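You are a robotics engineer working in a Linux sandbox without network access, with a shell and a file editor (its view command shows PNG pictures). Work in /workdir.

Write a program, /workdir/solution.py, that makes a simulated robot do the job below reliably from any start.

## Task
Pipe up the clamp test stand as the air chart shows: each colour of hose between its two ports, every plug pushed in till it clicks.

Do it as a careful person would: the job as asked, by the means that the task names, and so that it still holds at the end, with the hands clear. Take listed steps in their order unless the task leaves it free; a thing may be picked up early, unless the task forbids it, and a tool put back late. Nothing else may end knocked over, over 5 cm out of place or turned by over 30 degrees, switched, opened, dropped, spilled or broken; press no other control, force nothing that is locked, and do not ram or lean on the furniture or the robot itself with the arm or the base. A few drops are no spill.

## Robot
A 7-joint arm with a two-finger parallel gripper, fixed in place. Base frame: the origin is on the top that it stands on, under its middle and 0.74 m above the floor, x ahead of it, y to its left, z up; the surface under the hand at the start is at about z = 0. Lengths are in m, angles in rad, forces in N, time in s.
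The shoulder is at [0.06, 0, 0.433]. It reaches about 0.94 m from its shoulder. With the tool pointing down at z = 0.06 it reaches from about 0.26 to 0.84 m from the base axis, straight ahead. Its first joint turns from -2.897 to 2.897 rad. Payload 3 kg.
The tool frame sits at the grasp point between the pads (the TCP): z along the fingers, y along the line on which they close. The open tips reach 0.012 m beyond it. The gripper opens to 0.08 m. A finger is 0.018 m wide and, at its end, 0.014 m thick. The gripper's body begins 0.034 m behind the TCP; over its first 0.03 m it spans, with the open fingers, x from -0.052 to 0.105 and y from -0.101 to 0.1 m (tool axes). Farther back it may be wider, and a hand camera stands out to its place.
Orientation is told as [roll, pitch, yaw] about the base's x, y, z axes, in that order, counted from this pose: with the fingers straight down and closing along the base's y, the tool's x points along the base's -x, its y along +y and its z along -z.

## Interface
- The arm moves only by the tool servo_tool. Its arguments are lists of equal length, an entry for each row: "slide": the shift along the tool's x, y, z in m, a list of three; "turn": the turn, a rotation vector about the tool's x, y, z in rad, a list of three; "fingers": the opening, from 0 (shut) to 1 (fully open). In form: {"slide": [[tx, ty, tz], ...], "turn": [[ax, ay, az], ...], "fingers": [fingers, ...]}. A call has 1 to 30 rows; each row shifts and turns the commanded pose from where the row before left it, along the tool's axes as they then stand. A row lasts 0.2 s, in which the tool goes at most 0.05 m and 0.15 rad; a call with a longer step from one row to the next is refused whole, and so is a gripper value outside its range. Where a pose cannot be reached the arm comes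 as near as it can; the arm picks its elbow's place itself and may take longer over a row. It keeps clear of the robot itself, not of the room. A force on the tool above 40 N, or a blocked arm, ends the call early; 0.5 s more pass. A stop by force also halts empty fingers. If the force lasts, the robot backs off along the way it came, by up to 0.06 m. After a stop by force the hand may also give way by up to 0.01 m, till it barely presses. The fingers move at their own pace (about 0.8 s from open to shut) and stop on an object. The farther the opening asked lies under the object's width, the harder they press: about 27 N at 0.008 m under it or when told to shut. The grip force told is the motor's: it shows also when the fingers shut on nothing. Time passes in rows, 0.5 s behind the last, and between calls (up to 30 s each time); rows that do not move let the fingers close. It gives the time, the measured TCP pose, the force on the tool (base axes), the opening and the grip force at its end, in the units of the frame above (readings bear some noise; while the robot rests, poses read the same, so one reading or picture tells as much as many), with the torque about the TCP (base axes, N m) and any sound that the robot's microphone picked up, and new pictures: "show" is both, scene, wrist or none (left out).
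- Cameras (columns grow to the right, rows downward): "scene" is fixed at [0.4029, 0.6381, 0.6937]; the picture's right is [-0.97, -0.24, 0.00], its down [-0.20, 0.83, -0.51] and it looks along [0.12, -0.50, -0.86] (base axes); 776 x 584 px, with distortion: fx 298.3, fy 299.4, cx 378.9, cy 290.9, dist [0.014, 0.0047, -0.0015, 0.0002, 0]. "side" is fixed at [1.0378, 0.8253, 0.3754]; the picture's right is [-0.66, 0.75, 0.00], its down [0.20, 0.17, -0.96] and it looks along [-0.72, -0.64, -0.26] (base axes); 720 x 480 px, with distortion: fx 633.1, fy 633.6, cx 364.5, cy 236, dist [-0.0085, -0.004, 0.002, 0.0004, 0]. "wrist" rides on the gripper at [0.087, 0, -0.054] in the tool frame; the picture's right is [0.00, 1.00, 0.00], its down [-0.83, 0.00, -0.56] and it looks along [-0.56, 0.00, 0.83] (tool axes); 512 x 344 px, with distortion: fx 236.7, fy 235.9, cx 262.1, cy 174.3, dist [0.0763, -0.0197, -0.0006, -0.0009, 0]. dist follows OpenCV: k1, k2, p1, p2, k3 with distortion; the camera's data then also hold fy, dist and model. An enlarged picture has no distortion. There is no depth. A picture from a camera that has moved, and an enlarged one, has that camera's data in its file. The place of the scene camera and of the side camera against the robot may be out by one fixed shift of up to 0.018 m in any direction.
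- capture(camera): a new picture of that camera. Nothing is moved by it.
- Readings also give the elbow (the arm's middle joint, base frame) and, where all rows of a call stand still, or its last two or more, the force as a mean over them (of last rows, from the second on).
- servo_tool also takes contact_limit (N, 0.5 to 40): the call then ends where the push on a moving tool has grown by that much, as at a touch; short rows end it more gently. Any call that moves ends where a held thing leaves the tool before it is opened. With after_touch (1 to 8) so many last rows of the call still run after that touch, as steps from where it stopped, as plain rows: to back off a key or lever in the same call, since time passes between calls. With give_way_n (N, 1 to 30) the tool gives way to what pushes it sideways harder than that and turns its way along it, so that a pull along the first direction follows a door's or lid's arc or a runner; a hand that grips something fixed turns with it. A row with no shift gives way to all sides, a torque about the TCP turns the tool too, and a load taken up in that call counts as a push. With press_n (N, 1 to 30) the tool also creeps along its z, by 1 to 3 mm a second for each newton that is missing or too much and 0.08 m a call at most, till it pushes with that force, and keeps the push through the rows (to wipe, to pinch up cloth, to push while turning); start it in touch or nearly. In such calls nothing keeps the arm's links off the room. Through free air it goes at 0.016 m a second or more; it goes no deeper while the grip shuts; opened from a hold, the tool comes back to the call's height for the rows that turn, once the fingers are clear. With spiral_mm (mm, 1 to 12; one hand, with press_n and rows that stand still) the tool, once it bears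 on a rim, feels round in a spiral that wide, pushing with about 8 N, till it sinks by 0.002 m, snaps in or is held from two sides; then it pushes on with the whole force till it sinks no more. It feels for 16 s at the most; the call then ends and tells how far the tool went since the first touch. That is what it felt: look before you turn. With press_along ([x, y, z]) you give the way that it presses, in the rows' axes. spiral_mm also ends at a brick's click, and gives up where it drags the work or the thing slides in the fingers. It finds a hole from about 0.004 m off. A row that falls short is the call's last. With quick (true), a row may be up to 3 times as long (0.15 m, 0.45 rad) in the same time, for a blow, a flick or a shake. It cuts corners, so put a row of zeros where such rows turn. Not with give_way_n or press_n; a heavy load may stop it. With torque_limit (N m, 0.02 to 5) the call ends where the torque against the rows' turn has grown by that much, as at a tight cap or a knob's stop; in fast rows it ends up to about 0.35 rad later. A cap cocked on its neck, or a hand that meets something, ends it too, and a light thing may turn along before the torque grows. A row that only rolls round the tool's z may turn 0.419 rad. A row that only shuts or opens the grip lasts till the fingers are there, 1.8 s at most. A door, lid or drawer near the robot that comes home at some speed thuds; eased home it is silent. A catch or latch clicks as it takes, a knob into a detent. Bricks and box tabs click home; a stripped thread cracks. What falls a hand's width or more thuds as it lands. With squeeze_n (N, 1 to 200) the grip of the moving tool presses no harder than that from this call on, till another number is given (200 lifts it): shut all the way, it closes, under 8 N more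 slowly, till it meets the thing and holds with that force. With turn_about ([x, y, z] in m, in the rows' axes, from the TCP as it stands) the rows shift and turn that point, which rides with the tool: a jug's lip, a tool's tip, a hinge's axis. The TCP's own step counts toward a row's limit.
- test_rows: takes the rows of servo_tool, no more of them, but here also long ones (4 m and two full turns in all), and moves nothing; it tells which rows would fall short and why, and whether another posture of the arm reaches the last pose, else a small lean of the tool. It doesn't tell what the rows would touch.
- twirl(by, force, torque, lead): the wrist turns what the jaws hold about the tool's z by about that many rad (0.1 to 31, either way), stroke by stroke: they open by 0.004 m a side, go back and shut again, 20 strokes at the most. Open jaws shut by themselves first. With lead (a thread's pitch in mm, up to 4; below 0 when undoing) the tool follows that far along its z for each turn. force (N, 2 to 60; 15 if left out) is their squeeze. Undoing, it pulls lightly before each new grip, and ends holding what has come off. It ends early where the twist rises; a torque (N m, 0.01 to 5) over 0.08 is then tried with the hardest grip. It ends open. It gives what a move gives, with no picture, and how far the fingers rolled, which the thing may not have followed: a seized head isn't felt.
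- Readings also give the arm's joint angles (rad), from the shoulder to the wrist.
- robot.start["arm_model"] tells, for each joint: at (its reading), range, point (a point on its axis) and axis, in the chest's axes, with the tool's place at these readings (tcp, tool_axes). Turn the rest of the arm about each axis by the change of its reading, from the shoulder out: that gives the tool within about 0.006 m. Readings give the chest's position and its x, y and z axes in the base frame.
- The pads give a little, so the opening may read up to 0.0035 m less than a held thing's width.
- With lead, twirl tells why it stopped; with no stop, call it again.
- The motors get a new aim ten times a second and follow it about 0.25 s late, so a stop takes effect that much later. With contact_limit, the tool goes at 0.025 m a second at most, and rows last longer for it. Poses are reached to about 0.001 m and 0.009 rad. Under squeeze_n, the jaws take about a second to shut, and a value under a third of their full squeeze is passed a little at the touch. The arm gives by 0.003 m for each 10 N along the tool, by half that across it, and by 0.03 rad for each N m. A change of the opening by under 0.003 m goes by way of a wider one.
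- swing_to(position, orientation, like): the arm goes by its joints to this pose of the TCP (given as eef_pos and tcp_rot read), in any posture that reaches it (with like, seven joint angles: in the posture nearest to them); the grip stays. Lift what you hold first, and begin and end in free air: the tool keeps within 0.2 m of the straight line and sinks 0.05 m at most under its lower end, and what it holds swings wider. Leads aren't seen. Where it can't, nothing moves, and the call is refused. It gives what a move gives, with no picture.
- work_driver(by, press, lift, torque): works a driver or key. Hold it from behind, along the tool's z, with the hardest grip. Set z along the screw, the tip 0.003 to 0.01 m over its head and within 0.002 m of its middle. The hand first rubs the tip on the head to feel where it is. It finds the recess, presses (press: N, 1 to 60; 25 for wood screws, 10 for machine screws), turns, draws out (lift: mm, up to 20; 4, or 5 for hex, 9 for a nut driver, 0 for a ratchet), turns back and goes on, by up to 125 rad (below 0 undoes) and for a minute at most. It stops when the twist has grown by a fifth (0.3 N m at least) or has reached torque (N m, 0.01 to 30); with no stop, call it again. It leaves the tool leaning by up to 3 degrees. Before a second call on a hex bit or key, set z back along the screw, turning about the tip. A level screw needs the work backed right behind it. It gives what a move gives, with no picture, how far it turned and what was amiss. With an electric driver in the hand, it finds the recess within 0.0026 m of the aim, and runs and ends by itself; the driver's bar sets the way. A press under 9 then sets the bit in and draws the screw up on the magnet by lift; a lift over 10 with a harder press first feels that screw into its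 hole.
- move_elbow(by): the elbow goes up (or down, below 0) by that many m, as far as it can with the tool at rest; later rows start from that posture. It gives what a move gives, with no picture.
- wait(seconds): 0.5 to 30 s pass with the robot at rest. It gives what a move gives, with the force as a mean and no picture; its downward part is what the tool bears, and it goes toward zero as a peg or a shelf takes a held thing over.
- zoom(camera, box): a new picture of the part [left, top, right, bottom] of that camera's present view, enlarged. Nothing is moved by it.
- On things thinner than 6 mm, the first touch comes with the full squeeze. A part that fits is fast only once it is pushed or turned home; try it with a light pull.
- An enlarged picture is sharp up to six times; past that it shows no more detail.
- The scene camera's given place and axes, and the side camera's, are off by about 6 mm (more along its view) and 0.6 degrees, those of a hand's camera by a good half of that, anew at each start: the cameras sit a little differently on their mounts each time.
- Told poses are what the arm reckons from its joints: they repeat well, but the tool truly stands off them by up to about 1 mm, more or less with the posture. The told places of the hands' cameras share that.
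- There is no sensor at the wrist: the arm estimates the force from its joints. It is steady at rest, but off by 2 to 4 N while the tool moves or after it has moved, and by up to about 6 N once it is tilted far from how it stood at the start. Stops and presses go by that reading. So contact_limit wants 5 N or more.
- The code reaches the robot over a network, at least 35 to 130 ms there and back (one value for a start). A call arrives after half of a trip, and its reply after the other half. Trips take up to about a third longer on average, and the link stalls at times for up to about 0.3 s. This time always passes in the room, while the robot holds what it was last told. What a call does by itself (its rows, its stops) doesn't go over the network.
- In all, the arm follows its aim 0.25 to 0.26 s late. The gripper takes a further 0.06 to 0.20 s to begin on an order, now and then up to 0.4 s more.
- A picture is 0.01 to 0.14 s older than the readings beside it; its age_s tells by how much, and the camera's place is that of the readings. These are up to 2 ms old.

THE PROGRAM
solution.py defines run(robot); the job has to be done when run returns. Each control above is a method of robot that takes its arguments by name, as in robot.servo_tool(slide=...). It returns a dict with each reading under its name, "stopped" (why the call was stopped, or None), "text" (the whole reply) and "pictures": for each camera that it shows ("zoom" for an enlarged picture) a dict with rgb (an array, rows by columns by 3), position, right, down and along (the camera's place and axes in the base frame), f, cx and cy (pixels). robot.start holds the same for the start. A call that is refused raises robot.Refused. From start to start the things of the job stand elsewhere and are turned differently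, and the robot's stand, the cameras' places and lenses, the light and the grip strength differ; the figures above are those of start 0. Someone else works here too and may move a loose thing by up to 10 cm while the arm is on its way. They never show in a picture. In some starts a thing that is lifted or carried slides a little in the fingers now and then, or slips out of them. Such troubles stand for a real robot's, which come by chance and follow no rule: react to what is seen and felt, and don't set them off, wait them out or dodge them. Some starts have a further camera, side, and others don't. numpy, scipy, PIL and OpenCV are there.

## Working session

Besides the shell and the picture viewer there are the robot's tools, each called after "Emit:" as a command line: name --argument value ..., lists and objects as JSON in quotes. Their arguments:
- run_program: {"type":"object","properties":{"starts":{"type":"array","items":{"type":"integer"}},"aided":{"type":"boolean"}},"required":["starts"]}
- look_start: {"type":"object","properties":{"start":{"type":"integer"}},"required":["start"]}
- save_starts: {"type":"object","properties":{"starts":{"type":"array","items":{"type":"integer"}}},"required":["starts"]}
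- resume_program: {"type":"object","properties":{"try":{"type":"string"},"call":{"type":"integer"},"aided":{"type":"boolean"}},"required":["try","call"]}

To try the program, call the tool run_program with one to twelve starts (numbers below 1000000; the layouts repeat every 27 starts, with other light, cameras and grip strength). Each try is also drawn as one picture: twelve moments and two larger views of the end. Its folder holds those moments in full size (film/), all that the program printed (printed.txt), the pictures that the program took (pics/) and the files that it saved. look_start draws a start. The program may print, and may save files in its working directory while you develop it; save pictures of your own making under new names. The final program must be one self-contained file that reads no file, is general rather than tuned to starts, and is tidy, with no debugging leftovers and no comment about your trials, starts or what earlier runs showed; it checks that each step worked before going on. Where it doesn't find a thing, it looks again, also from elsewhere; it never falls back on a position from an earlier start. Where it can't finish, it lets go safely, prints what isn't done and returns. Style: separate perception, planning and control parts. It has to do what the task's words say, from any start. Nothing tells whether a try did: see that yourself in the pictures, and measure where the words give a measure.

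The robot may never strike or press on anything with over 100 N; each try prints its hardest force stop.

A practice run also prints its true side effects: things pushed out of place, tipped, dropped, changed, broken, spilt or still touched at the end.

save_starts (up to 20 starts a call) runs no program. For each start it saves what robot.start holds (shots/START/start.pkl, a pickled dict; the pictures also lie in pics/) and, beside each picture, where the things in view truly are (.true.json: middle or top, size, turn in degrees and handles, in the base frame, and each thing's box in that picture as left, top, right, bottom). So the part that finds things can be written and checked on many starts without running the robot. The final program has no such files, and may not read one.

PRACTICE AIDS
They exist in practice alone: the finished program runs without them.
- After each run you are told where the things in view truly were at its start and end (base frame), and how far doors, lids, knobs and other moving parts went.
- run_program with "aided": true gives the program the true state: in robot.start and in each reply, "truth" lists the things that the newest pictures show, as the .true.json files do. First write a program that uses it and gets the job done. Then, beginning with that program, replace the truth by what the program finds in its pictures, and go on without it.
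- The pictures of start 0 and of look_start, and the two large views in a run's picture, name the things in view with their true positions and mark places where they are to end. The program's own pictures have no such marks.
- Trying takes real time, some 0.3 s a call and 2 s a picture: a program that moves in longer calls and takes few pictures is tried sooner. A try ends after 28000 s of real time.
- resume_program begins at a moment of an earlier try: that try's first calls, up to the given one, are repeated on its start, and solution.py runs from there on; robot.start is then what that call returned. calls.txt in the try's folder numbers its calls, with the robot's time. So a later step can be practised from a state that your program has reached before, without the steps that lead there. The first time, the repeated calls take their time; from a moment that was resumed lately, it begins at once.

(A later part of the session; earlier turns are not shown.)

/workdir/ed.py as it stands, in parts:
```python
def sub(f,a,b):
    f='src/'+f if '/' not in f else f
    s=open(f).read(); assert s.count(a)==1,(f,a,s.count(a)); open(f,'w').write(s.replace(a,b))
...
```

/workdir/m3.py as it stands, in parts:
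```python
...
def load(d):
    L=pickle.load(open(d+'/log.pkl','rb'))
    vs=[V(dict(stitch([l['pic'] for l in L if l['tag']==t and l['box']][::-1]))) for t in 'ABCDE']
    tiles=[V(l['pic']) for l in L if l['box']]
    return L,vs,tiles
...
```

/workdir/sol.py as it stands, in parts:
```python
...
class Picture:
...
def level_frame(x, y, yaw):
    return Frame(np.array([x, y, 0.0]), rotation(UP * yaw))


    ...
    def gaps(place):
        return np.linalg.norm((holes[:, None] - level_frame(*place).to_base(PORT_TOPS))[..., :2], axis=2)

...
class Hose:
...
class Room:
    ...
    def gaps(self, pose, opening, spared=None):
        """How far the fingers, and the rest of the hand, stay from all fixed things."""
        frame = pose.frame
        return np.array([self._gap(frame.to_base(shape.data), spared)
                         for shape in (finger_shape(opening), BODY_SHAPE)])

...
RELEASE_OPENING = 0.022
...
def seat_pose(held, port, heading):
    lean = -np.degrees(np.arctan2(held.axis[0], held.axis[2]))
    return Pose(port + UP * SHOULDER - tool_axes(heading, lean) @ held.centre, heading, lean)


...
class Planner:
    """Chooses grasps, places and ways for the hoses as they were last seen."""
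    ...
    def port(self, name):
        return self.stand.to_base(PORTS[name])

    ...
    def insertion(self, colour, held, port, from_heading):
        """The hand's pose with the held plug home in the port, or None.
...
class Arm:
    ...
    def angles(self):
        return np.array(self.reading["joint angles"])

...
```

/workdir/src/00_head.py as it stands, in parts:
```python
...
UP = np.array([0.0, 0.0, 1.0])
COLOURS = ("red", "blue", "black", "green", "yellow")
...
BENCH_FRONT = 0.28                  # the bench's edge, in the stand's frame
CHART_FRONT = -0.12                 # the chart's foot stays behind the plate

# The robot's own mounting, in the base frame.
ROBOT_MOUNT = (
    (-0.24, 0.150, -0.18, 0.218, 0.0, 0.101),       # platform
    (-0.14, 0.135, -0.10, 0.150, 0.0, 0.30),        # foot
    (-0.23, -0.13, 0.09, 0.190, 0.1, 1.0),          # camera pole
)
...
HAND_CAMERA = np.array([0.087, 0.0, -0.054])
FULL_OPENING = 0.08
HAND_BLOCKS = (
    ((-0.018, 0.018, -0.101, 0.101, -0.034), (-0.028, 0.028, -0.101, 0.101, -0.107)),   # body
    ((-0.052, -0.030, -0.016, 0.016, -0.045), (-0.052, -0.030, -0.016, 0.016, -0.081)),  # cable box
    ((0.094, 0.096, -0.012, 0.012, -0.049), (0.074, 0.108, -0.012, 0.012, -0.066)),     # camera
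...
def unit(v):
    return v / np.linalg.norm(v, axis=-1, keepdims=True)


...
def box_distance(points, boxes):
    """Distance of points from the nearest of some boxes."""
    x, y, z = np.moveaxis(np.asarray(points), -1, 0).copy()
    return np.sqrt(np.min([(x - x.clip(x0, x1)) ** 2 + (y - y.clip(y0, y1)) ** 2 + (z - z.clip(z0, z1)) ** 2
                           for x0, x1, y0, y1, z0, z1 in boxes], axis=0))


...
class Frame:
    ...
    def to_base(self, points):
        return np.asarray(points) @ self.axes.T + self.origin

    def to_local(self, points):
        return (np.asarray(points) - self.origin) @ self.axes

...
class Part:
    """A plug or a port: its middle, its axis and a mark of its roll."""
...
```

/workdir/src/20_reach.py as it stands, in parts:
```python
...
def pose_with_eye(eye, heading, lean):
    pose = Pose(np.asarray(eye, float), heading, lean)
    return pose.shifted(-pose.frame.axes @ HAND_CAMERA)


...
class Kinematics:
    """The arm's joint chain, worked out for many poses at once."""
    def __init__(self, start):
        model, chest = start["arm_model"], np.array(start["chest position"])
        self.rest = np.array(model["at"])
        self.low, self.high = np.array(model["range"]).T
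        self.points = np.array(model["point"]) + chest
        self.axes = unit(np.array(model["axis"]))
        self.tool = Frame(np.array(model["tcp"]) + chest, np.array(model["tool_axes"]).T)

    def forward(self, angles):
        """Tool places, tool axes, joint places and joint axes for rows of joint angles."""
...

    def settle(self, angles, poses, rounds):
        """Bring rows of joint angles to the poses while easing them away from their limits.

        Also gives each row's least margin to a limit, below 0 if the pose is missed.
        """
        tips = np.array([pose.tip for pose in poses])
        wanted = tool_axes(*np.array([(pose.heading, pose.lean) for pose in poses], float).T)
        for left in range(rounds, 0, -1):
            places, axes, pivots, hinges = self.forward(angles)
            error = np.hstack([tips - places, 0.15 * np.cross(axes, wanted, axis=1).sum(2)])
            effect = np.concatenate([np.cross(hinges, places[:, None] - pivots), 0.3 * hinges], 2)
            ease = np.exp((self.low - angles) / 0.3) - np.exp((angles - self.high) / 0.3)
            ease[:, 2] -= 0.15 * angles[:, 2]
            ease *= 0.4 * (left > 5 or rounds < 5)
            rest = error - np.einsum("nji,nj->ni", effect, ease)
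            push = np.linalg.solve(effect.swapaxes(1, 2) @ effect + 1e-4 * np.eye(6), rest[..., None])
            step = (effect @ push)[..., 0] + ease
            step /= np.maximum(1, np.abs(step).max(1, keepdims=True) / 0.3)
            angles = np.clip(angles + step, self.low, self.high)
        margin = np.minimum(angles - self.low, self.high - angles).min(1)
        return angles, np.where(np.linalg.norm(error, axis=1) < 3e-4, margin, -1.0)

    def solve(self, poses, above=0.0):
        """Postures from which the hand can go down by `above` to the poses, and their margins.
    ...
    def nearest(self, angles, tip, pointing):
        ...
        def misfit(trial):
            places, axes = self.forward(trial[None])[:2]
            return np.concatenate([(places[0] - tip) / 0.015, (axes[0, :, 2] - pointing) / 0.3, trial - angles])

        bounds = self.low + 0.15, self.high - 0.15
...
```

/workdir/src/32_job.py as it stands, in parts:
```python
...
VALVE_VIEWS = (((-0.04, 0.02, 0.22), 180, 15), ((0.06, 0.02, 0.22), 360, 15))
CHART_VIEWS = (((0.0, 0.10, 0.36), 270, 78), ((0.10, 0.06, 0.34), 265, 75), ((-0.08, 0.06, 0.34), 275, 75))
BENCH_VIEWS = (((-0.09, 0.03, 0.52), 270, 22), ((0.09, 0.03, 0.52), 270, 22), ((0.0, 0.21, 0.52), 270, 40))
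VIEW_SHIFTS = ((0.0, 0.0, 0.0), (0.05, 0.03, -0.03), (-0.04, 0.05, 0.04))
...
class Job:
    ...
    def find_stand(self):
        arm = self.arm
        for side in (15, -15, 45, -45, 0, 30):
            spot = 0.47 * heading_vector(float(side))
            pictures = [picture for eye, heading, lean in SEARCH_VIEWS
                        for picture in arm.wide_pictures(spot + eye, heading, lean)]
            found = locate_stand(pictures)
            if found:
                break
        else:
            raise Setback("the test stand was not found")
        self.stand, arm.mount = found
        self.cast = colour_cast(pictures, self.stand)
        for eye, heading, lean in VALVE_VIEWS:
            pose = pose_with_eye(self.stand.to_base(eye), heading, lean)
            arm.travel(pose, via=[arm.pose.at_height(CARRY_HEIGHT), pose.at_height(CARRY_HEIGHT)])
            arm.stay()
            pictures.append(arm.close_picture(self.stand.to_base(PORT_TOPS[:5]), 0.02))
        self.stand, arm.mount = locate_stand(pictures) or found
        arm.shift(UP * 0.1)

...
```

```bash
cd /workdir && cat src/12_fit.py tails/debug.py build.sh ed.py ld.py ev.py sh.py t8.py; ls runs | tail -30
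```

```text
# ---- exact poses of plugs and ports, from their edges -----------------------

def facing(part, eye):
    """Unit vectors across a part's axis, toward the eye and sideways, and the eye's distance."""
    toward = eye - part.centre
    toward = toward - (toward @ part.axis) * part.axis
    distance = np.linalg.norm(toward)
    return toward / distance, np.cross(part.axis, toward / distance), distance


def pieces(line):
    return np.stack([line[:-1], line[1:]], 1)


def flanks(part, eye, start, end, count):
    """Both sides of a turned surface between two (along, radius) stations."""
    toward, side, distance = facing(part, eye)
    along, radius = np.linspace(start, end, count + 1).T
    middle = part.point(along) + np.outer(radius ** 2 / distance, toward)
    half = np.outer(radius * np.sqrt(np.maximum(1 - (radius / distance) ** 2, 0.01)), side)
    return [pieces(middle + half), pieces(middle - half)]


def arc(part, eye, along, radius, angles):
    toward, side, _ = facing(part, eye)
    spokes = heading_vector(np.asarray(angles, float))[:, :2] @ np.array([toward, side])
    return pieces(part.point(along) + radius * spokes)


def plug_edges(plug, eye):
    """The edges that a plug shows to the eye, as short straight pieces."""
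    edges = (flanks(plug, eye, (0.0125, 0.00347), (0.0200, 0.00347), 3)
             + flanks(plug, eye, (0.0201, 0.0035), (0.0225, 0.00247), 1)
             + flanks(plug, eye, (-0.0194, 0.00668), (-0.0105, 0.00668), 3)
             + flanks(plug, eye, (-0.0220, 0.0047), (-0.0197, 0.0067), 1))
    from_nose = (eye - plug.point(PLUG_HALF)) @ plug.axis > 0
    edges.append(arc(plug, eye, PLUG_HALF, 0.0024, np.array([-55, 0, 55]) + 180 * from_nose))
    edges.append(arc(plug, eye, -0.01962, 0.0067, np.linspace(-60, 60, 5)))
    across = np.array([plug.flat, np.cross(plug.axis, plug.flat)])
    normals = heading_vector(np.arange(6) * 60.0)[:, :2] @ across
    corners = heading_vector(np.arange(7) * 60.0 - 30)[:, :2] @ across * HEX_RADIUS
    shown = normals @ unit(eye - plug.centre) > 0.2
    for k in range(6):
        if shown[k] or shown[k - 1]:
            edges.append(pieces(plug.point(np.linspace(*HEX_SPAN, 4)) + corners[k]))
        if shown[k]:
            edges += [pieces(plug.point(end) + np.linspace(corners[k], corners[k + 1], 3))
                      for end in HEX_SPAN]
    return np.concatenate(edges)


def port_edges(port, eye):
    """The edges of a port's ring, seen from the side and a little above."""
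    return np.concatenate(
        flanks(port, eye, (-0.0100, PORT_RADIUS), (-0.0020, PORT_RADIUS), 6)
        + [arc(port, eye, 0.0, 0.0040, np.linspace(0, 360, 9)),
           arc(port, eye, 0.0, 0.0061, np.linspace(0, 360, 11)),
           arc(port, eye, -0.0018, PORT_RADIUS, np.linspace(-60, 60, 6))])


class EdgeFitter:
    """Lays the edges of a known shape on those of a close picture."""

    ALONG = np.linspace(0.1, 0.9, 7)[:, None]

    def __init__(self, picture, edges_of):
        self.picture, self.edges_of = picture, edges_of
        self.tone = np.log(picture.rgb + 25)

    def _pixels(self, edges):
        """Sample points on each piece, and the piece's normal, in the picture."""
        ends = self.picture.project(edges)
        run = ends[:, 1] - ends[:, 0]
        return ends[:, None, 0] + self.ALONG * run[:, None], unit(run[:, ::-1] * (1, -1) + 1e-9)

    def search(self, guesses, reach, keep=3):
        """Shift each guess across the view by up to `reach`; the best ones first."""
        picture = self.picture
        scale = picture.scale(guesses[0].centre)
        cell = 0.00025
        shrink = 1 / (cell * scale)
        small = cv2.resize(self.tone, None, fx=shrink, fy=shrink, interpolation=cv2.INTER_AREA)
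        small = cv2.GaussianBlur(small, (0, 0), 0.8)
        gy, gx = np.gradient(small, axis=(0, 1))
        xx, xy, yy = (gx * gx).mean(-1), (gx * gy).mean(-1), (gy * gy).mean(-1)
        span = int(reach / cell)
        margin = 2 * span + 1
        double_angle = np.stack([xx - yy, 2 * xy]) / (xx + yy + 0.02 ** 2)
        double_angle = np.pad(double_angle, ((0, 0), (margin, margin), (margin, margin)))
        limit = np.array(double_angle.shape[:0:-1]) - margin
        found = []
        for guess in guesses:
            points, normals = self._pixels(self.edges_of(guess, picture.eye))
            cells = np.rint((points[:, ::3] + 0.5) * shrink - 0.5).astype(int) + margin - span
            score = np.zeros((margin, margin), np.float32)
            for piece, (nx, ny) in zip(np.clip(cells, 0, limit), normals):
                window = sum(double_angle[:, y:y + margin, x:x + margin] for x, y in piece)
                score += (nx * nx - ny * ny) * window[0] + 2 * nx * ny * window[1]
            dy, dx = np.unravel_index(score.argmax(), score.shape)
            shift = picture.camera.axes[:, :2] @ (dx - span, dy - span) * cell
            found.append((score.max() / np.sqrt(len(normals)), replace(guess, centre=guess.centre + shift)))
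        found.sort(key=lambda item: -item[0])
        return [part for _, part in found[:keep]]

    def _measure(self, edges, reach, scale):
        """For each piece: offset (m) to the strongest edge nearby, its strength, the normal."""
        points, normals = self._pixels(edges)
        step = 0.00005
        count = int(reach / step) + 6
        offsets = np.arange(-count, count + 1) * step
        probes = points[:, :, None] + normals[:, None, None] * offsets[:, None] * scale
        profiles = lookup(self.tone, probes.reshape(-1, len(offsets), 2))
        profiles = profiles.reshape(len(edges), -1, len(offsets), 3).mean(1)
        slope = ndimage.gaussian_filter1d(profiles, 1.6, axis=1, order=1)
        slope = np.sqrt((slope ** 2).mean(-1))
        is_peak = (slope >= np.roll(slope, 1, 1)) & (slope >= np.roll(slope, -1, 1))
        favour = np.sqrt(slope) * is_peak * np.exp(-0.7 * (offsets / reach) ** 2)
        best = favour[:, 6:-6].argmax(1) + 6
        left, top, right = (slope[np.arange(len(edges)), best + k] for k in (-1, 0, 1))
        fine = np.clip(0.5 * (left - right) / np.minimum(left - 2 * top + right, -1e-9), -1, 1)
        strength = top ** 2 / (top ** 2 + 0.006 ** 2) * self.picture.shows(edges).all(1)
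        return offsets[best] + fine * step, strength, normals

    def refine(self, part, firmness):
        """Returns the fitted part and the share of its edges that were found.

        `firmness` weighs how little it may shift along and turn about the camera's three axes.
        """
        picture = self.picture
        axes = np.kron(np.eye(2), picture.camera.axes)
        spring = axes @ np.diag(np.square(firmness)) @ axes.T
        total = np.zeros(6)
        for reach in (0.0009, 0.0007, 0.0005, 0.0004, 0.0003, 0.0003):
            scale = picture.scale(part.centre)
            edges = self.edges_of(part, picture.eye)
            offsets, strength, normals = self._measure(edges, reach, scale)
            middles = edges.mean(1)
            arms = middles - part.centre
            motions = [np.broadcast_to(e, arms.shape) for e in np.eye(3)]
            motions += [np.cross(e, arms) for e in np.eye(3)]
            here = picture.project(middles)
            jacobian = np.column_stack([
                ((picture.project(middles + 1e-5 * motion) - here) * normals).sum(1)
                for motion in motions]) / (1e-5 * scale)
            step = np.zeros(6)
            for tolerance in (reach, reach / 2, reach / 4, reach / 4):
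                weight = strength / (1 + ((offsets - jacobian @ step) / tolerance) ** 2) / 0.0001 ** 2
                normal = jacobian.T @ (jacobian * weight[:, None]) + spring
                step = np.linalg.solve(normal, jacobian.T @ (weight * offsets) - spring @ total)
            total += step
            part = part.moved(step)
        agreement = strength / (1 + ((offsets - jacobian @ step) / 0.00012) ** 4)
        return part, agreement.mean()

    def fit(self, guesses, reach, firmness):
        fits = [self.refine(part, firmness) for part in self.search(guesses, reach)]
        return max(fits, key=lambda item: item[1])


def variants(plug, yaws=(0,), pitches=(0,), rolls=(0,)):
    """The plug turned about its middle by every combination of these angles."""
    side = np.cross(plug.axis, plug.flat)
    turned = []
    for yaw, pitch, roll in itertools.product(yaws, pitches, rolls):
        turn = (rotation(plug.flat * np.radians(yaw)) @ rotation(side * np.radians(pitch))
                @ rotation(plug.axis * np.radians(roll)))
        turned.append(Part(plug.centre, turn @ plug.axis, turn @ plug.flat))
    return turned




# ---- debug tail
import pickle, time, traceback, os
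np.set_printoptions(precision=4, suppress=True, linewidth=250)
_F = open('log.txt', 'w'); _N = [0]; _J = []; _CALLS=[0]
def _log(*a):
    print('%6.1f c%d' % (_J[0].arm.reading['time_s'] if _J else 0, _CALLS[0]), *a, file=_F); _F.flush()
def _pd(p): return dict(rgb=cv2.imencode('.png', p.rgb.astype(np.uint8))[1], f=p.f, cx=p.middle[0], cy=p.middle[1], position=p.told.origin, right=p.told.axes[:, 0], down=p.told.axes[:, 1], along=p.told.axes[:, 2])
def _fmt(x):
    if isinstance(x, Pose): return 'Pose(%s h%.0f l%.1f)' % (x.tip, x.heading, x.lean)
    if isinstance(x, Part): return 'Part(%s %s)' % (x.centre, x.axis.round(3))
    if isinstance(x, Grasp): return 'Grasp(%.1f %s %s %s tail %.2f)' % (x.cost, x.colour, _fmt(x.pose), 'plug' if x.plug else 'PINCH', x.tail)
    if isinstance(x, tuple): return ' '.join(_fmt(y) for y in x)
    if isinstance(x, (float, np.floating)): return '%.3f' % x
    if isinstance(x, (dict, list, Picture, Frame)) or callable(x): return '.'
    return str(x)
def _wrap(cls, name, before=False):
    f = getattr(cls, name)
    def g(self, *a, **k):
        if before: _log('>', name)
        try: r = f(self, *a, **k)
        except Setback as e:
            _log('!!', name, e); raise
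        if not before: _log('<', name, _fmt(a), '->', _fmt(r))
        return r
    setattr(cls, name, g)
for _n in ['take_plug', 'take_hose', 'lay_out', 'set_down', 'let_go', 'draw_out', 'plug_in']: _wrap(Job, _n, True)
for _n in ['sight', 'enter']: _wrap(Job, _n)
for _n in ['next_grasp', 'landing', 'insertion']: _wrap(Planner, _n)
_move0 = Arm._move
def _move(self, control, goal, **k):
    def c(**k):
        try: r = control(**k)
        except self.robot.Refused as e:
            _log('REFUSED', str(e)[:150], goal.origin, k.get('like') and np.round(k['like'],2)); raise
        _CALLS[0]+=1; self.reading = r; p = self.kinematics.pose_of(self.measured(), self.angles)
        off=np.linalg.norm(p.tip-goal.origin)
        _log('   ', 'swing' if 'like' in k else 'servo', r['eef_pos'], 'h%.0f l%.0f' % (p.heading, p.lean), 'F', r['ft_force'], 'w', r['grip_width'], 'OFF %.3f'%off if off>.012 else '', 'STOP ' + str(r['stopped'])[:110] if r['stopped'] else '', *[l[:110] for l in r['text'].splitlines() if 'heard' in l or 'short' in l or 'reach' in l])
        return r
    return _move0(self, c, goal, **k)
Arm._move = _move
def _truth(tag):
    arm=_J[0].arm
    if 'truth' in arm.robot.start:
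        _CALLS[0]+=1; c=_J[0].tried[-1].colour
        for t in arm.robot.capture(camera='scene')['truth']:
            if t['name']==c+' air plug': _log('truth', tag, t['centre'], 'tool', (1000*arm.measured().to_local(t['centre'])).round(1), t.get('yaw'), t.get('tilt'))
_stay0=Arm.stay
def _stay(self, rows=1):
    _stay0(self, rows)
    if rows==5: _truth('hang')
Arm.stay=_stay
_zoom0=Arm._zoom
def _zoom(self,box):
    _CALLS[0]+=1; return _zoom0(self,box)
Arm._zoom=_zoom
_fit0 = EdgeFitter.fit
def _fit(self, guesses, *a):
    part, q = _fit0(self, guesses, *a); p = self.picture; _N[0] += 1; arm = _J[0].arm
    im = p.rgb.astype(np.uint8)[:, :, ::-1].copy()
    for u, v in p.project(self.edges_of(part, p.eye)):
        m = (u + v) / 2; cv2.line(im, tuple(np.int32((u + m) * 8)), tuple(np.int32((v + m) * 8)), (255, 0, 255), 1, cv2.LINE_AA, 4)
    cv2.putText(im, '%d t%.0f q%.2f' % (_N[0], arm.reading['time_s'], q), (5, 20), 0, .6, (0, 255, 255), 2)
    cv2.imwrite('f%03d.jpg' % _N[0], im)
    h = part.within(arm.aim)
    _log('fit', _N[0], self.edges_of.__name__, 'q%.2f' % q, _fmt(part), 'moved', (part.centre - guesses[0].centre) * 1000, 'tool', (h.centre * 1000).round(1), 'ang %.1f %.1f' % (np.degrees(np.arctan2(h.axis[0], h.axis[2])), np.degrees(h.axis[1])))
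    pickle.dump(dict(pic=_pd(p), mount=arm.mount, kind=self.edges_of.__name__, part=vars(part), guess=vars(guesses[len(guesses)//2]), q=q, aim=vars(arm.aim), holding=arm.holding), open('f%03d.pkl' % _N[0], 'wb'))
    return part, q
EdgeFitter.fit = _fit
_T = []; _wide0 = Arm.wide_pictures
def _wide(self, *a):
    _T.append(_wide0(self, *a)); del _T[:-3]; return _T[-1]
Arm.wide_pictures = _wide
_find0 = HoseFinder.find; _S = [0]
def _find(self, views, latched):
    H = _find0(self, views, latched); v = views[-1]; _S[0] += 1
    BGR = dict(red=(0, 0, 255), blue=(255, 80, 0), black=(255, 0, 255), green=(0, 255, 0), yellow=(0, 255, 255))
    im = v.rgb[:, :, ::-1].astype(np.uint8).copy()
    cv2.putText(im, '%d t%.0f' % (_S[0], _J[0].arm.reading['time_s']), (160, 60), 0, 1.2, (0, 0, 255), 3)
    cv2.imwrite('r%02d.jpg' % _S[0], im)
    for c, h in H.items():
        for p, u in zip(h.points[::2], v.project(h.points[::2])): cv2.circle(im, tuple(np.int32(u)), 1, BGR[c], 1)
        for p in h.plugs:
            a, b = v.project(p.point(np.array([-.015, .0225]))); cv2.arrowedLine(im, tuple(np.int32(a)), tuple(np.int32(b)), (255, 255, 255), 2)
        if len(h.ports)<2: _log('survey', _S[0], c, len(h.points), h.ports or '', h.under or '', *['%s h%.0f t%.0f' % (p.centre.round(3), heading_of(p.axis), np.degrees(np.arcsin(p.axis[2]))) for p in h.plugs])
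    cv2.imwrite('s%02d.jpg' % _S[0], im)
    pickle.dump(dict(tiles=[[_pd(p) for p in t] for t in _T], mount=_J[0].arm.mount, stand=vars(self.stand), cast=_J[0].cast, latched=set(_J[0].latched)), open('s%02d.pkl' % _S[0], 'wb'))
    return H
HoseFinder.find = _find
_init0 = Job.__init__
def _init(self, robot):
    _init0(self, robot); _J.append(self)
Job.__init__ = _init
MOST_STEPS = 20
#!/bin/bash
cd /workdir; cat src/[0-8]*.py > sol.py; cp sol.py solution.py
for f in "$@"; do cat $f >> solution.py; done
def sub(f,a,b):
    f='src/'+f if '/' not in f else f
    s=open(f).read(); assert s.count(a)==1,(f,a,s.count(a)); open(f,'w').write(s.replace(a,b))
def between(f,a,b,new):
    f='src/'+f if '/' not in f else f
    s=open(f).read(); i=s.index(a); j=s.index(b,i) if b else len(s); open(f,'w').write(s[:i]+new+s[j:])
from sol import *
import pickle,glob,sys,time
np.set_printoptions(precision=2,suppress=True,linewidth=220)
def pic(d,mount):
    d=dict(d);d['rgb']=cv2.imdecode(d['rgb'],1);return Picture(d,mount)
def fit(f):
    d=pickle.load(open(f,'rb'));d['p']=pic(d['pic'],d['mount']);d['part']=Part(**d['part']);d['guess']=Part(**d['guess']);d['aim']=Frame(**d['aim']);return d
def survey(f):
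    d=pickle.load(open(f,'rb'));d['stand']=Frame(**d['stand']);d['views']=[View([pic(t,d['mount']) for t in T],d['cast']) for T in d['tiles']];return d
import sys,re,glob
# one line per step
for f in sorted(sum((glob.glob('runs/%s/log.txt'%p) for p in sys.argv[1:]),[])):
    out=[];n=0
    for l in open(f):
        m=re.search(r'survey (\d+)',l)
        if m:n=int(m[1])
        m=re.search(r'next_grasp.*Grasp\((\S+) (\w+) .*(plug|PINCH)',l)
        if m: out.append('%d:%s%s'%(n,m[2][:3],'~' if m[3]=='PINCH' else ''))
        elif '< enter' in l: out[-1]+='+' if 'True' in l else '-'
        elif 'heard' in l and out: out[-1]+='*' if 'snap' in l else '[thud]' if 'thud' in l else '[?]'
        elif '!!' in l and out and not out[-1].endswith(')'): out[-1]+='(%s)'%l.split('!! ')[1].strip()[:42]
        if out and ('passed its limit' in l): out[-1]+='[F40@%s]'%l.split()[1]
        if out and ('blocked' in l): out[-1]+='[BLK@%s]'%l.split()[1]
        if out and ('REFUSED' in l): out[-1]+='[REF@%s]'%l.split()[1]
    print(f.split('/')[1],' '.join(out))
import sys,glob,cv2
from sheet import sheet
# usage: sh.py cols w pattern...
def rd(f):
    im=cv2.imread(f)
    if f.split('/')[-1][0] in 'sr': im=im[:,int(im.shape[1]*.1):int(im.shape[1]*.92)]
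    return im
ims=[rd(f) for p in sys.argv[3:] for f in sorted(glob.glob('runs/'+p))]
cv2.imwrite('v/a.png',sheet(ims,int(sys.argv[1]),int(sys.argv[2])))
from ld import *
st=pickle.load(open('shots/26/start.pkl','rb'));K=Kinematics(st)
PIP=dict(red=['valve SUPPLY','regulator AIR'],blue=['valve GRIP','clamp CLOSE'],black=['valve FREE','clamp OPEN'],green=['valve LIFT','pin unit UP'],yellow=['valve DROP','pin unit DOWN'])
for o in ((.43,.078),(.43,.178),(.48,.078),(.48,.178)):
    S=level_frame(*o,0);print(o,K.solve([pose_with_eye(S.to_base(np.add(e,s)),h,l) for e,h,l in BENCH_VIEWS for s in VIEW_SHIFTS]+[pose_with_eye(S.to_base(e),h,l) for e,h,l in VALVE_VIEWS+CHART_VIEWS])[1])
held=Part(np.array([-.0007,0,.012]),unit(np.array([1.,0,1])),unit(np.array([1.,0,-1])))
for f in ['runs/008_start0/s01.pkl','runs/008_start26/s01.pkl']:
    d=survey(f);F=HoseFinder(d['stand'],PIP);H=F.find(d['views'],set());P=Planner(K,d['stand'],H)
    print({c:len(h.plugs) for c,h in H.items()})
    t=time.time();g=P.next_grasp(PIP,[]);print(g.colour,g.cost,g.pose,time.time()-t)
    for c in COLOURS:
        t=time.time();L=P.landing(c,P.port(PIP[c][1]),TETHER,P.stand.origin);t1=time.time();s=P.insertion(c,held,PIP[c][1],180);t2=time.time()
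        (q0,),_=K.solve([L.pose],.07);(q1,),m=K.solve([s],.024);R=K.route(q0,q1,[L.pose.shifted(UP*.07)]+P.way_to_port(c,L.pose,s)[:1]+[s.at_height(.2),s.shifted(UP*.024)])
        print(c,'%.1f'%L.cost,P.stand.to_local(L.plug.centre),'%.0f'%L.pose.heading,s.heading,m,len(R),'%.1f %.1f %.1f'%(t1-t,t2-t1,time.time()-t2))
    g=cheapest(P.pinches('red'));L=P.landing('red',g.root,.39,g.pose.tip);print([(p.tip,round(p.heading)) for p in P.way_to_draw_out(g,L)])
003_start0
004_start0
005_start0
006_start0
006_start11
006_start19
006_start2
006_start26
006_start7
007_start11
007_start26
007_start28
007_start31
007_start36
008_start0
008_start26
009_start0
009_start1
009_start26
009_start3
009_start4
009_start5
010_start0
```

```bash
cd /workdir && python ev.py '009_start*'; cat k4.py; python -c "
import pickle
st=pickle.load(open('shots/26/start.pkl','rb'));print(st['arm_model']);print(st['text'][:1500])"
```

```text
009_start0 1:bla+* 2:bla~ 3:bla--+* 4:red-+* 5:red+* 6:blu~[F40@c365] 7:blu+* 8:blu~ 9:blu+* 10:yel~ 11:yel[BLK@c605](plug_in the arm was stopped on its way) 12:yel[BLK@c659](plug_in the arm was stopped on its way) 13:yel[BLK@c713](plug_in the arm was stopped on its way) 14:yel~ 15:yel[BLK@c804](plug_in the arm was stopped on its way) 16:yel~ 17:yel[BLK@c894](plug_in the arm was stopped on its way) 18:yel[BLK@c948](plug_in the arm was stopped on its way)[thud] 19:yel[BLK@c1000](plug_in the arm was stopped on its way) 20:yel[BLK@c1051](plug_in the arm was stopped on its way)
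009_start1 1:red+* 2:red+* 3:bla+* 4:bla--+* 5:blu~ 6:blu+* 7:blu~ 8:blu+* 9:yel~[F40@c508] 10:yel[BLK@c560](plug_in the arm was stopped on its way) 11:yel[BLK@c612](plug_in the arm was stopped on its way) 12:yel~[F40@c652] 13:yel[BLK@c703](plug_in the arm was stopped on its way) 14:yel[BLK@c754](plug_in the arm was stopped on its way) 15:yel[BLK@c807](plug_in the arm was stopped on its way) 16:yel~ 17:yel~ 18:gre+* 19:gre~ 20:gre~
009_start26 1:bla+* 2:bla~ 3:bla~ 4:bla~ 5:bla+* 6:yel(take_plug there is no room to take the plu) 7:blu+* 8:blu~ 9:blu+* 10:yel(take_plug there is no room to take the plu) 11:yel~ 12:yel--+* 13:yel~ 14:yel--+(sight the plug is not properly in the fing) 15:yel----+(plug_in the plug did not go into valve DRO) 16:yel~(take_hose the fingers missed the hose) 17:yel(plug_in the plug has turned too far in the) 18:yel~ 19:yel+* 20:gre--+*
009_start3 1:red+* 2:red~ 3:red~ 4:red~ 5:red~ 6:red~ 7:red+* 8:bla+* 9:bla~ 10:bla+* 11:yel[BLK@c533](take_plug something is in the way of the f) 12:yel[BLK@c568](take_plug something is in the way of the f) 13:yel~ 14:yel[BLK@c654](plug_in the arm was stopped on its way) 15:yel~ 16:yel~ 17:yel[BLK@c780](plug_in the arm was stopped on its way) 18:blu~ 19:blu+* 20:blu~
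009_start4 1:red+* 2:red+* 3:yel+* 4:yel~ 5:yel+* 6:gre+* 7:gre~ 8:gre+* 9:bla+* 10:bla+* 11:blu+* 12:blu+*
009_start5 1:bla+* 2:bla+* 3:red--+* 4:red~ 5:red+* 6:blu--+--(plug_in the plug did not go into clamp CLO) 7:blu+* 8:blu(take_plug the plug is not where it was see) 9:blu~ 10:blu+* 11:yel~ 12:yel+* 13:yel~ 14:yel+* 15:gre+* 16:gre~ 17:gre--+*
from ld import *
K=Kinematics(pickle.load(open('shots/0/start.pkl','rb')))
for p in [Pose(np.array([.196,.072,.088]),392,-45),Pose(np.array([.196,.122,.088]),392,-45),Pose(np.array([.196,.072,.088]),420,-45),Pose(np.array([.246,.122,.088]),424,-45),Pose(np.array([.263,.223,.38]),392,0),Pose(np.array([.797,.272,.016]),368,44),Pose(np.array([.70,.37,.016]),360,45),Pose(np.array([.25,.35,.016]),90,45),Pose(np.array([.65,.05,.088]),152,-45)]:
    q,m=K.solve([p],.024);P=K.forward(q)[2][0];print(p.tip,p.heading,q[0],m,'elbow',P[3],'wrist',P[4])
{'at': [0.15638, -0.05986, 0.03211, 2.34171, 0.00349, 0.86167, 0.18762], 'range': [[-2.86234, 2.86234], [-1.72788, 1.72788], [-2.86234, 2.86234], [0.10472, 3.03687], [-2.86234, 2.86234], [-0.57596, 3.12414], [-3.64774, 2.07694]], 'point': [[0.06, 0.0, 0.0], [0.06, 0.0, 0.0], [0.0413, -0.0029, 0.3155], [0.1222, 0.0125, 0.3204], [0.461, 0.0767, 0.1323], [0.461, 0.0767, 0.1323], [0.5472, 0.093, 0.0252]], 'axis': [[0.0, 0.0, 1.0], [-0.1557, 0.9878, 0.0], [-0.0592, -0.0093, 0.9982], [-0.1872, 0.9823, -0.0019], [0.7446, 0.1406, -0.6526], [-0.185, 0.9827, 0.0007], [-0.002, 0.0003, -1.0]], 'slides': [False, False, False, False, False, False, False], 'tcp': [0.547, 0.093, -0.0748], 'tool_axes': [[-1.0, 0.0015, 0.002], [0.0015, 1.0, 0.0003], [-0.002, 0.0003, -1.0]]}
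time_s: 0.0
eef_pos: [0.547, 0.093, 0.358]
tcp_rot: [0.0, 0.002, -0.002]
ft_force: [0.0, 0.0, 0.0]
wrist_torque: [0.0, 0.0, 0.0]
grip_width: 0.0801
finger_force: 0.2
joint angles: [0.157, -0.059, 0.031, 2.342, 0.003, 0.862, 0.187]
elbow: [0.1219, 0.0119, 0.7531]
chest position: [-0.0, -0.0002, 0.433]
chest axes: [[1.0, 0.0, 0.0], [0.0, 1.0, 0.0], [0.0, 0.0, 1.0]]
```

View /workdir/start0/pics/000_side.png

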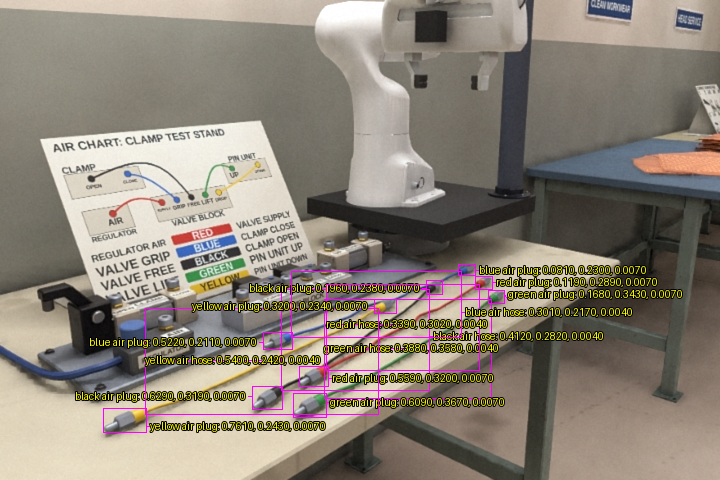

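```bash
cd /workdir && grep -n -B12 -A3 "c605 " runs/009_start0/log.txt | cut -c1-200 | head -40; sed -n '600,606p' runs/009_start0/calls.txt | cut -c1-420; ./build.sh; python k4.py
```

```text
517- 687.1 c596 < insertion yellow Part([-0.0012  0.0007  0.0122] [ 0.708 -0.005  0.706]) pin unit DOWN 71.046 -> Pose([0.1963 0.0718 0.0878] h392 l-45.1)
518- 687.1 c596 > lay_out
519- 687.1 c596 < landing yellow [0.1887 0.0662 0.0705] 0.290 [0.4307 0.1272 0.    ] -> Grasp(5.9 yellow Pose([0.2536 0.3045 0.016 ] h75 l45.0) plug tail 0.00)
520- 689.4 c597     swing [0.368, 0.3079, 0.1592] h80 l46 F [0.4, 0.5, 0.5] w 0.015  
521- 692.9 c598     swing [0.4149, 0.2529, 0.3245] h190 l-11 F [0.9, -0.1, 0.5] w 0.0147  
522- 694.9 c599     swing [0.4611, 0.197, 0.49] h245 l-7 F [0.2, -0.2, 0.9] w 0.0147  
523- 698.2 c600     swing [0.2997, 0.3578, 0.4902] h392 l0 F [0.5, -0.3, 2.1] w 0.0147  
524- 699.8 c601     servo [0.2997, 0.3578, 0.49] h392 l-0 F [0.9, -0.2, 0.1] w 0.0147  
525- 699.8 c602 truth hang [0.297, 0.302, 0.108] tool [-32.   45.1 382.1] 85.0 11
526- 699.8 c602 truth hang [0.3, 0.358, 0.478] tool [ 0.4 -0.  12. ] 139.0 47
527- 702.9 c603     servo [0.3002, 0.3574, 0.42] h392 l-0 F [-1.2, -0.3, -0.1] w 0.0147  
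528- 706.1 c604     servo [0.2631, 0.2229, 0.3796] h392 l-0 F [-1.1, -0.3, 0.7] w 0.0147  
529: 709.5 c605     swing [0.26, 0.1358, 0.3061] h387 l-26 F [1.2, -2.2, 0.3] w 0.0132 OFF 0.140 STOP the arm was blocked; the commanded pose is now the measured one
530: 709.5 c605 !! plug_in the arm was stopped on its way
531: 709.5 c605 > set_down
532: 709.5 c605 < landing yellow [ 0.501  -0.0172  0.022 ] 0.290 [0.4307 0.1272 0.    ] -> Grasp(2.1 yellow Pose([0.4326 0.2544 0.016 ] h104 l45.0) plug tail 0.00)
533- 711.8 c606     swing [0.2599, 0.1353, 0.1826] h382 l-25 F [0.6, -0.2, 0.1] w 0.0132  
534- 713.6 c607     swing [0.3029, 0.166, 0.1919] h323 l-8 F [0.3, -0.5, -0.4] w 0.0132  
535- 715.4 c608     swing [0.3469, 0.197, 0.2003] h275 l-2 F [-1.3, -1.0, -0.6] w 0.0132  
600 698.2 s swing_to
601 699.8 s servo_tool
602 699.9 s capture
603 702.9 s servo_tool
604 706.1 s servo_tool
605 709.5 s swing_to
606 711.8 s swing_to
[0.2  0.07 0.09] 392 [ 2.03 -1.13 -2.06  2.77 -1.19  1.46 -2.31] [0.27] elbow [ 0.26 -0.24  0.53] wrist [0.32 0.07 0.3 ]
[0.2  0.12 0.09] 392 [ 2.21 -1.18 -2.05  2.7  -1.12  1.43 -2.22] [0.34] elbow [ 0.3  -0.2   0.52] wrist [0.33 0.12 0.3 ]
[0.2  0.07 0.09] 420 [ 2.23 -1.15 -2.03  2.79 -1.32  1.62 -2.48] [0.25] elbow [ 0.3  -0.19  0.53] wrist [0.29 0.13 0.31]
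[0.25 0.12 0.09] 424 [ 0.23  0.41  0.43  2.69 -0.59  0.93 -3.  ] [0.34] elbow [0.24 0.08 0.69] wrist [0.29 0.19 0.32]
[0.26 0.22 0.38] 392 [ 1.12 -0.81 -0.28  2.83 -0.23  1.12 -2.67] [0.16] elbow [ 0.   -0.17  0.71] wrist [0.22 0.15 0.61]
[0.8  0.27 0.02] 368 [ 0.63  1.36 -0.4   1.33 -0.1  -0.23 -2.49] [0.29] elbow [0.34 0.17 0.42] wrist [0.61 0.19 0.14]
[0.7  0.37 0.02] 360 [ 1.14  1.38 -0.73  1.56 -0.17 -0.15 -1.85] [0.28] elbow [0.25 0.27 0.43] wrist [0.54 0.29 0.17]
[0.25 0.35 0.02] 90 [ 0.72  0.67  0.18  2.51  2.53  0.74 -0.14] [0.32] elbow [0.25 0.18 0.63] wrist [0.26 0.27 0.25]
[0.65 0.05 0.09] 152 [ 0.91  1.01 -0.61  2.23  0.49 -0.42  0.65] [0.14] elbow [0.28 0.21 0.54] wrist [0.45 0.1  0.21]
```

```bash
cd /workdir && cp -r src src_v2 && cat > e1.py <<'EOF'
from ed import *
sub('00_head.py','''CHART_FRONT = -0.12                 # the chart's foot stays behind the plate
''','''CHART_FRONT = -0.12                 # the chart's foot stays behind the plate
ELBOW_LIMIT = -0.26                 # farther back, the elbow nears the wall and its lamp
STAND_BULK = (-0.26, 0.33, -0.20, 0.025, 0.0, 0.10)     # all that the wrist has to stay over
''')
sub('00_head.py','''FULL_OPENING = 0.08
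''','''FULL_OPENING = 0.08
WRIST_RADIUS = 0.06
WRIST_SPAN = np.array([-0.02, 0.03, 0.08])      # along the sixth joint's axis
''')
sub('20_reach.py','''np.array(model["tool_axes"]).T)
''','''np.array(model["tool_axes"]).T)
        self.stand = None
''')
sub('20_reach.py','''    def settle(self''','''    def leeway(self, pivots, hinges):
        """How far the elbow stays from the wall, and the wrist from the stand, once that is found."""
        if self.stand is None:
            return np.ones((2, len(pivots)))
        wrist = self.stand.to_local(pivots[:, 5, None] + WRIST_SPAN[:, None] * hinges[:, 5, None])
        return np.array([self.stand.to_local(pivots[:, 3])[:, 1] - ELBOW_LIMIT,
                         box_distance(wrist, [STAND_BULK]).min(1) - WRIST_RADIUS])

    def settle(self''')
sub('20_reach.py','''            ease[:, 2] -= 0.15 * angles[:, 2]
''','''            ease[:, 2] -= 0.15 * angles[:, 2]
            leeway = self.leeway(pivots, hinges)
            leftward = np.cross(hinges[:, :3], pivots[:, 3, None] - pivots[:, :3])[..., 1]
            ease[:, :3] += 15 * np.exp(-leeway[0, :, None].clip(0) / 0.05) * leftward
''')
sub('20_reach.py','''        margin = np.minimum(angles - self.low, self.high - angles).min(1)
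''','''        margin = np.hstack([angles - self.low, self.high - angles, 6 * leeway.T]).min(1)
''')
sub('20_reach.py','''            places, axes = self.forward(trial[None])[:2]
            return np.concatenate([(places[0] - tip) / 0.015, (axes[0, :, 2] - pointing) / 0.3, trial - angles])
''','''            places, axes, *joints = self.forward(trial[None])
            return np.concatenate([(places[0] - tip) / 0.015, (axes[0, :, 2] - pointing) / 0.3, trial - angles,
                                   np.maximum(0.04 - self.leeway(*joints)[:, 0], 0) / 0.015])
''')
sub('32_job.py','''        self.stand, arm.mount = found
''','''        self.stand, arm.mount = found
        arm.kinematics.stand = self.stand
''')
sub('32_job.py','(15, -15, 45, -45, 0, 30)','(15, 30, 5, 45)')
EOF
python e1.py; ./build.sh; cat > k5.py <<'EOF'
from ld import *
K=Kinematics(pickle.load(open('shots/0/start.pkl','rb')))
held=Part(np.array([-.0007,0,.012]),unit(np.array([1.,0,1])),unit(np.array([1.,0,-1])))
PIP=dict(red=['valve SUPPLY','regulator AIR'],blue=['valve GRIP','clamp CLOSE'],black=['valve FREE','clamp OPEN'],green=['valve LIFT','pin unit UP'],yellow=['valve DROP','pin unit DOWN'])
for o in ((.43,.078),(.43,.128),(.43,.178),(.48,.078),(.48,.178)):
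    S=level_frame(*o,0);K.stand=S
    H={c:Hose(np.array([[2.,2,0]]),[],set(),set()) for c in COLOURS};P=Planner(K,S,H)
    print(o,K.solve([pose_with_eye(S.to_base(np.add(e,s)),h,l) for e,h,l in BENCH_VIEWS for s in VIEW_SHIFTS]+[pose_with_eye(S.to_base(e),h,l) for e,h,l in VALVE_VIEWS+CHART_VIEWS])[1])
    for c in ('yellow','green','black'):
        p=P.insertion(c,held,PIP[c][1],180)
        if p is None: print(c,None);continue
        q,m=K.solve([p],.024);F=K.forward(q);print('  ',c,p.heading,q[0],m,'elbow',F[2][0,3],K.leeway(*F[2:]).T,'gap %.3f'%P.rooms[c].gaps(p,RELEASE_OPENING,PIP[c][1]).min())
EOF
python k5.py
```

```text
(0.43, 0.078) [0.46 0.57 0.57 0.9  1.07 0.95 1.15 1.34 1.29 0.55 0.46 0.86 1.09 0.55]
   yellow 392.0 [ 2.38 -0.51 -2.35  2.88 -0.86  0.94 -2.7 ] [0.16] elbow [ 0.25 -0.1   0.68] [[0.08 0.15]] gap 0.015
   green 72.0 [ 2.15  1.2  -0.98  2.77  1.06  0.98  1.8 ] [0.27] elbow [-0.05  0.3   0.5 ] [[0.48 0.12]] gap 0.015
black None
(0.43, 0.128) [0.56 0.68 0.69 1.   1.17 1.06 1.32 1.25 1.24 0.59 0.47 0.99 1.05 0.67]
   yellow 392.0 [ 2.59 -0.52 -2.35  2.84 -0.7   0.91 -2.67] [0.2] elbow [ 0.27 -0.06  0.68] [[0.07 0.15]] gap 0.015
   green 88.0 [ 2.34  1.16 -0.96  2.77  1.01  0.89  1.79] [0.26] elbow [-0.11  0.27  0.52] [[0.4 0.1]] gap 0.019
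black None
(0.43, 0.178) [0.67 0.73 0.81 0.89 1.12 0.92 1.31 1.09 1.15 0.66 0.47 1.12 0.97 0.81]
   yellow 392.0 [ 0.45  0.34  0.19  2.81  0.    0.78 -3.05] [0.23] elbow [0.22 0.09 0.7 ] [[0.17 0.16]] gap 0.015
   green 100.0 [ 2.45  1.13 -0.97  2.74  0.93  0.84  1.8 ] [0.27] elbow [-0.13  0.25  0.53] [[0.33 0.09]] gap 0.017
black None
(0.48, 0.078) [0.56 0.69 0.66 1.06 1.25 1.1  1.28 1.27 1.31 0.71 0.52 0.99 1.02 0.65]
   yellow 64.0 [-0.84 -1.29  2.15  2.8   1.19  1.2   1.85] [0.22] elbow [-0.1   0.28  0.48] [[0.46 0.12]] gap 0.013
   green 88.0 [ 2.07  1.17 -0.93  2.75  1.    0.71  1.63] [0.28] elbow [-0.03  0.3   0.51] [[0.49 0.1 ]] gap 0.019
black None
(0.48, 0.178) [0.74 0.82 0.71 1.01 1.21 1.04 1.21 0.91 1.02 0.82 0.54 1.04 0.87 0.91]
   yellow 424.0 [ 0.44  0.38  0.26  2.7  -0.49  0.89 -3.07] [0.33] elbow [0.22 0.1  0.7 ] [[0.18 0.16]] gap 0.013
   green 92.0 [ 2.25  1.21 -1.02  2.61  0.89  0.91  1.79] [0.28] elbow [-0.08  0.29  0.5 ] [[0.37 0.1 ]] gap 0.019
black None
```

```bash
cd /workdir && cat > e1.py <<'EOF'
from ed import *
sub('20_reach.py','''        """How far the elbow stays from the wall, and the wrist from the stand, once that is found."""
        if self.stand is None:
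            return np.ones((2, len(pivots)))
''','''        """How far the elbow stays from wall and pole, and the wrist from the stand, once that is found."""
        if self.stand is None:
            return np.ones((3, len(pivots)))
''')
sub('20_reach.py','''- ELBOW_LIMIT,
''','''- ELBOW_LIMIT,
                         box_distance(pivots[:, 3], ROBOT_MOUNT) - ELBOW_RADIUS,
''')
sub('00_head.py','''WRIST_RADIUS = 0.06
''','''ELBOW_RADIUS, WRIST_RADIUS = 0.12, 0.06
''')
sub('20_reach.py','''            angles = np.clip(angles + step, self.low, self.high)
''','''            angles = np.clip(angles + step, self.low, self.high)
            backward = np.abs(angles[:, 0]) + np.abs(angles[:, 2]) > np.pi      # the shoulder has a plainer twin
            angles[backward, :3] = angles[backward, :3] * (1, -1, 1) - np.sign(angles[backward, :3]) * (np.pi, 0, np.pi)
''')
EOF
python e1.py; ./build.sh; cat >> k5.py <<'EOF'
for h in range(120,200,8):
    p=seat_pose(held,P.port('clamp OPEN'),h);q,m=K.solve([p],.024);F=K.forward(q);print(h,q[0],m,F[2][0,3],F[2][0,5],F[3][0,5],K.leeway(*F[2:]).T,P.rooms[c].gaps(p,RELEASE_OPENING,'clamp OPEN')*1000)
EOF
python k5.py; grep -h "insertion black.*OPEN" runs/009*/log.txt | cut -c1-220
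```

```text
(0.43, 0.078) [-0.04  0.36 -0.04  0.77  1.07  0.67  0.92  1.15  0.87  0.55  0.46  0.86  1.09  0.55]
   yellow 392.0 [-0.09  0.32  0.3   2.92 -0.49  0.74 -2.96] [0.11] elbow [0.24 0.01 0.71] [[0.19 0.26 0.16]] gap 0.015
   green 432.0 [ 0.13  0.35  0.24  2.79 -0.94  0.86 -3.09] [0.25] elbow [0.24 0.04 0.7 ] [[0.23 0.25 0.16]] gap 0.015
black None
(0.43, 0.128) [-0.1   0.46 -0.1   0.86  1.14  0.77  1.01  1.22  0.96  0.59  0.47  0.99  1.05  0.67]
   yellow 392.0 [ 0.17  0.33  0.26  2.88 -0.23  0.75 -3.01] [0.16] elbow [0.23 0.05 0.71] [[0.18 0.24 0.16]] gap 0.015
   green 444.0 [ 0.34  0.36  0.24  2.76 -0.92  0.87 -3.1 ] [0.27] elbow [0.23 0.08 0.7 ] [[0.21 0.24 0.16]] gap 0.019
black None
(0.43, 0.178) [-0.14  0.6  -0.13  0.89  1.12  0.87  1.08  1.09  1.04  0.66  0.47  1.12  0.97  0.81]
   yellow 392.0 [ 0.45  0.34  0.19  2.81  0.    0.78 -3.05] [0.23] elbow [0.22 0.09 0.7 ] [[0.17 0.23 0.16]] gap 0.015
   green 448.0 [ 0.49  0.39  0.25  2.69 -0.82  0.91 -3.13] [0.35] elbow [0.22 0.11 0.7 ] [[0.19 0.23 0.16]] gap 0.019
black None
(0.48, 0.078) [0.19 0.56 0.16 0.99 1.25 0.86 1.07 1.27 1.01 0.71 0.52 0.99 1.02 0.65]
   yellow 400.0 [-0.02  0.35  0.27  2.8  -0.55  0.83 -3.03] [0.23] elbow [0.24 0.02 0.7 ] [[0.2  0.26 0.16]] gap 0.019
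   green 76.0 [ 2.01  1.22 -0.99  2.68  0.97  0.89  1.74] [0.31] elbow [-0.01  0.31  0.5 ] [[0.49 0.05 0.11]] gap 0.018
black None
(0.48, 0.178) [0.34 0.77 0.38 1.01 1.21 1.04 1.21 0.91 1.02 0.82 0.54 1.04 0.87 0.91]
   yellow 424.0 [ 0.44  0.38  0.26  2.7  -0.49  0.89 -3.07] [0.33] elbow [0.22 0.1  0.7 ] [[0.18 0.23 0.16]] gap 0.013
   green 448.0 [ 0.43  0.42  0.23  2.59 -0.86  0.95 -3.2 ] [0.44] elbow [0.24 0.1  0.69] [[0.18 0.25 0.16]] gap 0.019
black None
120 [ 1.15  1.25 -0.92  1.84  0.21  0.41  1.53] [0.13] [0.25 0.26 0.49] [0.56 0.18 0.26] [-0.32  0.63 -0.71] [[0.34 0.13 0.04]] [ 0.   13.84]
128 [ 1.16  1.24 -0.91  1.91  0.24  0.26  1.4 ] [0.07] [0.25 0.26 0.49] [0.54 0.17 0.25] [-0.29  0.65 -0.7 ] [[0.35 0.13 0.03]] [ 0.   23.05]
136 [ 1.15  1.23 -0.89  1.96  0.34  0.1   1.21] [0.01] [0.25 0.26 0.49] [0.53 0.16 0.24] [-0.23  0.72 -0.66] [[0.34 0.13 0.02]] [ 1.13 26.34]
144 [ 1.14  1.24 -0.82  1.96  0.73 -0.02  0.74] [-0.01] [0.25 0.26 0.48] [0.51 0.16 0.21] [ 0.05  0.88 -0.48] [[0.34 0.12 0.02]] [ 3.1  18.32]
152 [ 0.98  1.13 -0.63  1.93  0.98 -0.21  0.26] [0.05] [0.28 0.23 0.51] [0.51 0.17 0.2 ] [ 0.3   0.94 -0.18] [[0.32 0.14 0.03]] [5.29 8.38]
160 [ 0.82  1.03 -0.52  2.03  0.53 -0.38  0.44] [-0.04] [0.3  0.2  0.53] [0.5  0.13 0.2 ] [ 0.02  0.95 -0.3 ] [[0.28 0.17 0.02]] [ 7.55 -0.52]
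168 [ 0.7   0.99 -0.47  2.07  0.26 -0.49  0.49] [-0.04] [0.32 0.17 0.55] [0.5 0.1 0.2] [-0.14  0.93 -0.33] [[0.25 0.19 0.02]] [ 9.87 -9.53]
176 [ 0.54  0.95 -0.37  2.08  0.1  -0.57  0.41] [-1.] [0.33 0.13 0.55] [0.5  0.07 0.2 ] [-0.21  0.94 -0.28] [[0.21 0.2  0.02]] [ 12.26 -16.99]
184 [ 0.36  0.92 -0.23  2.08 -0.04 -0.58  0.27] [-1.] [0.35 0.09 0.56] [0.5  0.05 0.2 ] [-0.25  0.95 -0.19] [[0.17 0.22 0.02]] [ 13.04 -22.73]
192 [ 0.2   0.91 -0.12  2.07 -0.22 -0.58  0.18] [-1.] [0.36 0.05 0.56] [0.5  0.03 0.2 ] [-0.33  0.93 -0.13] [[0.13 0.22 0.03]] [ 11.73 -26.66]
  67.3 c81 < insertion black Part([-0.0005 -0.0002  0.0127] [0.759 0.003 0.651]) clamp OPEN 370.363 -> Pose([0.6539 0.0461 0.0879] h152 l-49.4)
 202.6 c195 < insertion black Part([-0.0009  0.0004  0.0123] [0.711 0.01  0.703]) clamp OPEN 347.733 -> Pose([0.6531 0.0947 0.088 ] h152 l-45.4)
  58.6 c81 < insertion black Part([-0.0011 -0.001   0.0123] [0.717 0.01  0.697]) clamp OPEN 184.415 -> Pose([0.7028 0.094  0.0878] h152 l-45.8)
 422.9 c382 < insertion black Part([-0.0032  0.0009  0.015 ] [0.702 0.014 0.712]) clamp OPEN 182.062 -> Pose([0.6514 0.0478 0.0884] h144 l-44.6)
 557.8 c489 < insertion black Part([-0.0016 -0.0005  0.0145] [ 0.697 -0.057  0.715]) clamp OPEN 152.614 -> Pose([0.7031 0.0965 0.0892] h152 l-44.3)
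  62.9 c80 < insertion black Part([-0.0014 -0.0007  0.0122] [ 0.71  -0.004  0.704]) clamp OPEN 185.276 -> Pose([0.7035 0.0959 0.0876] h152 l-45.2)
```

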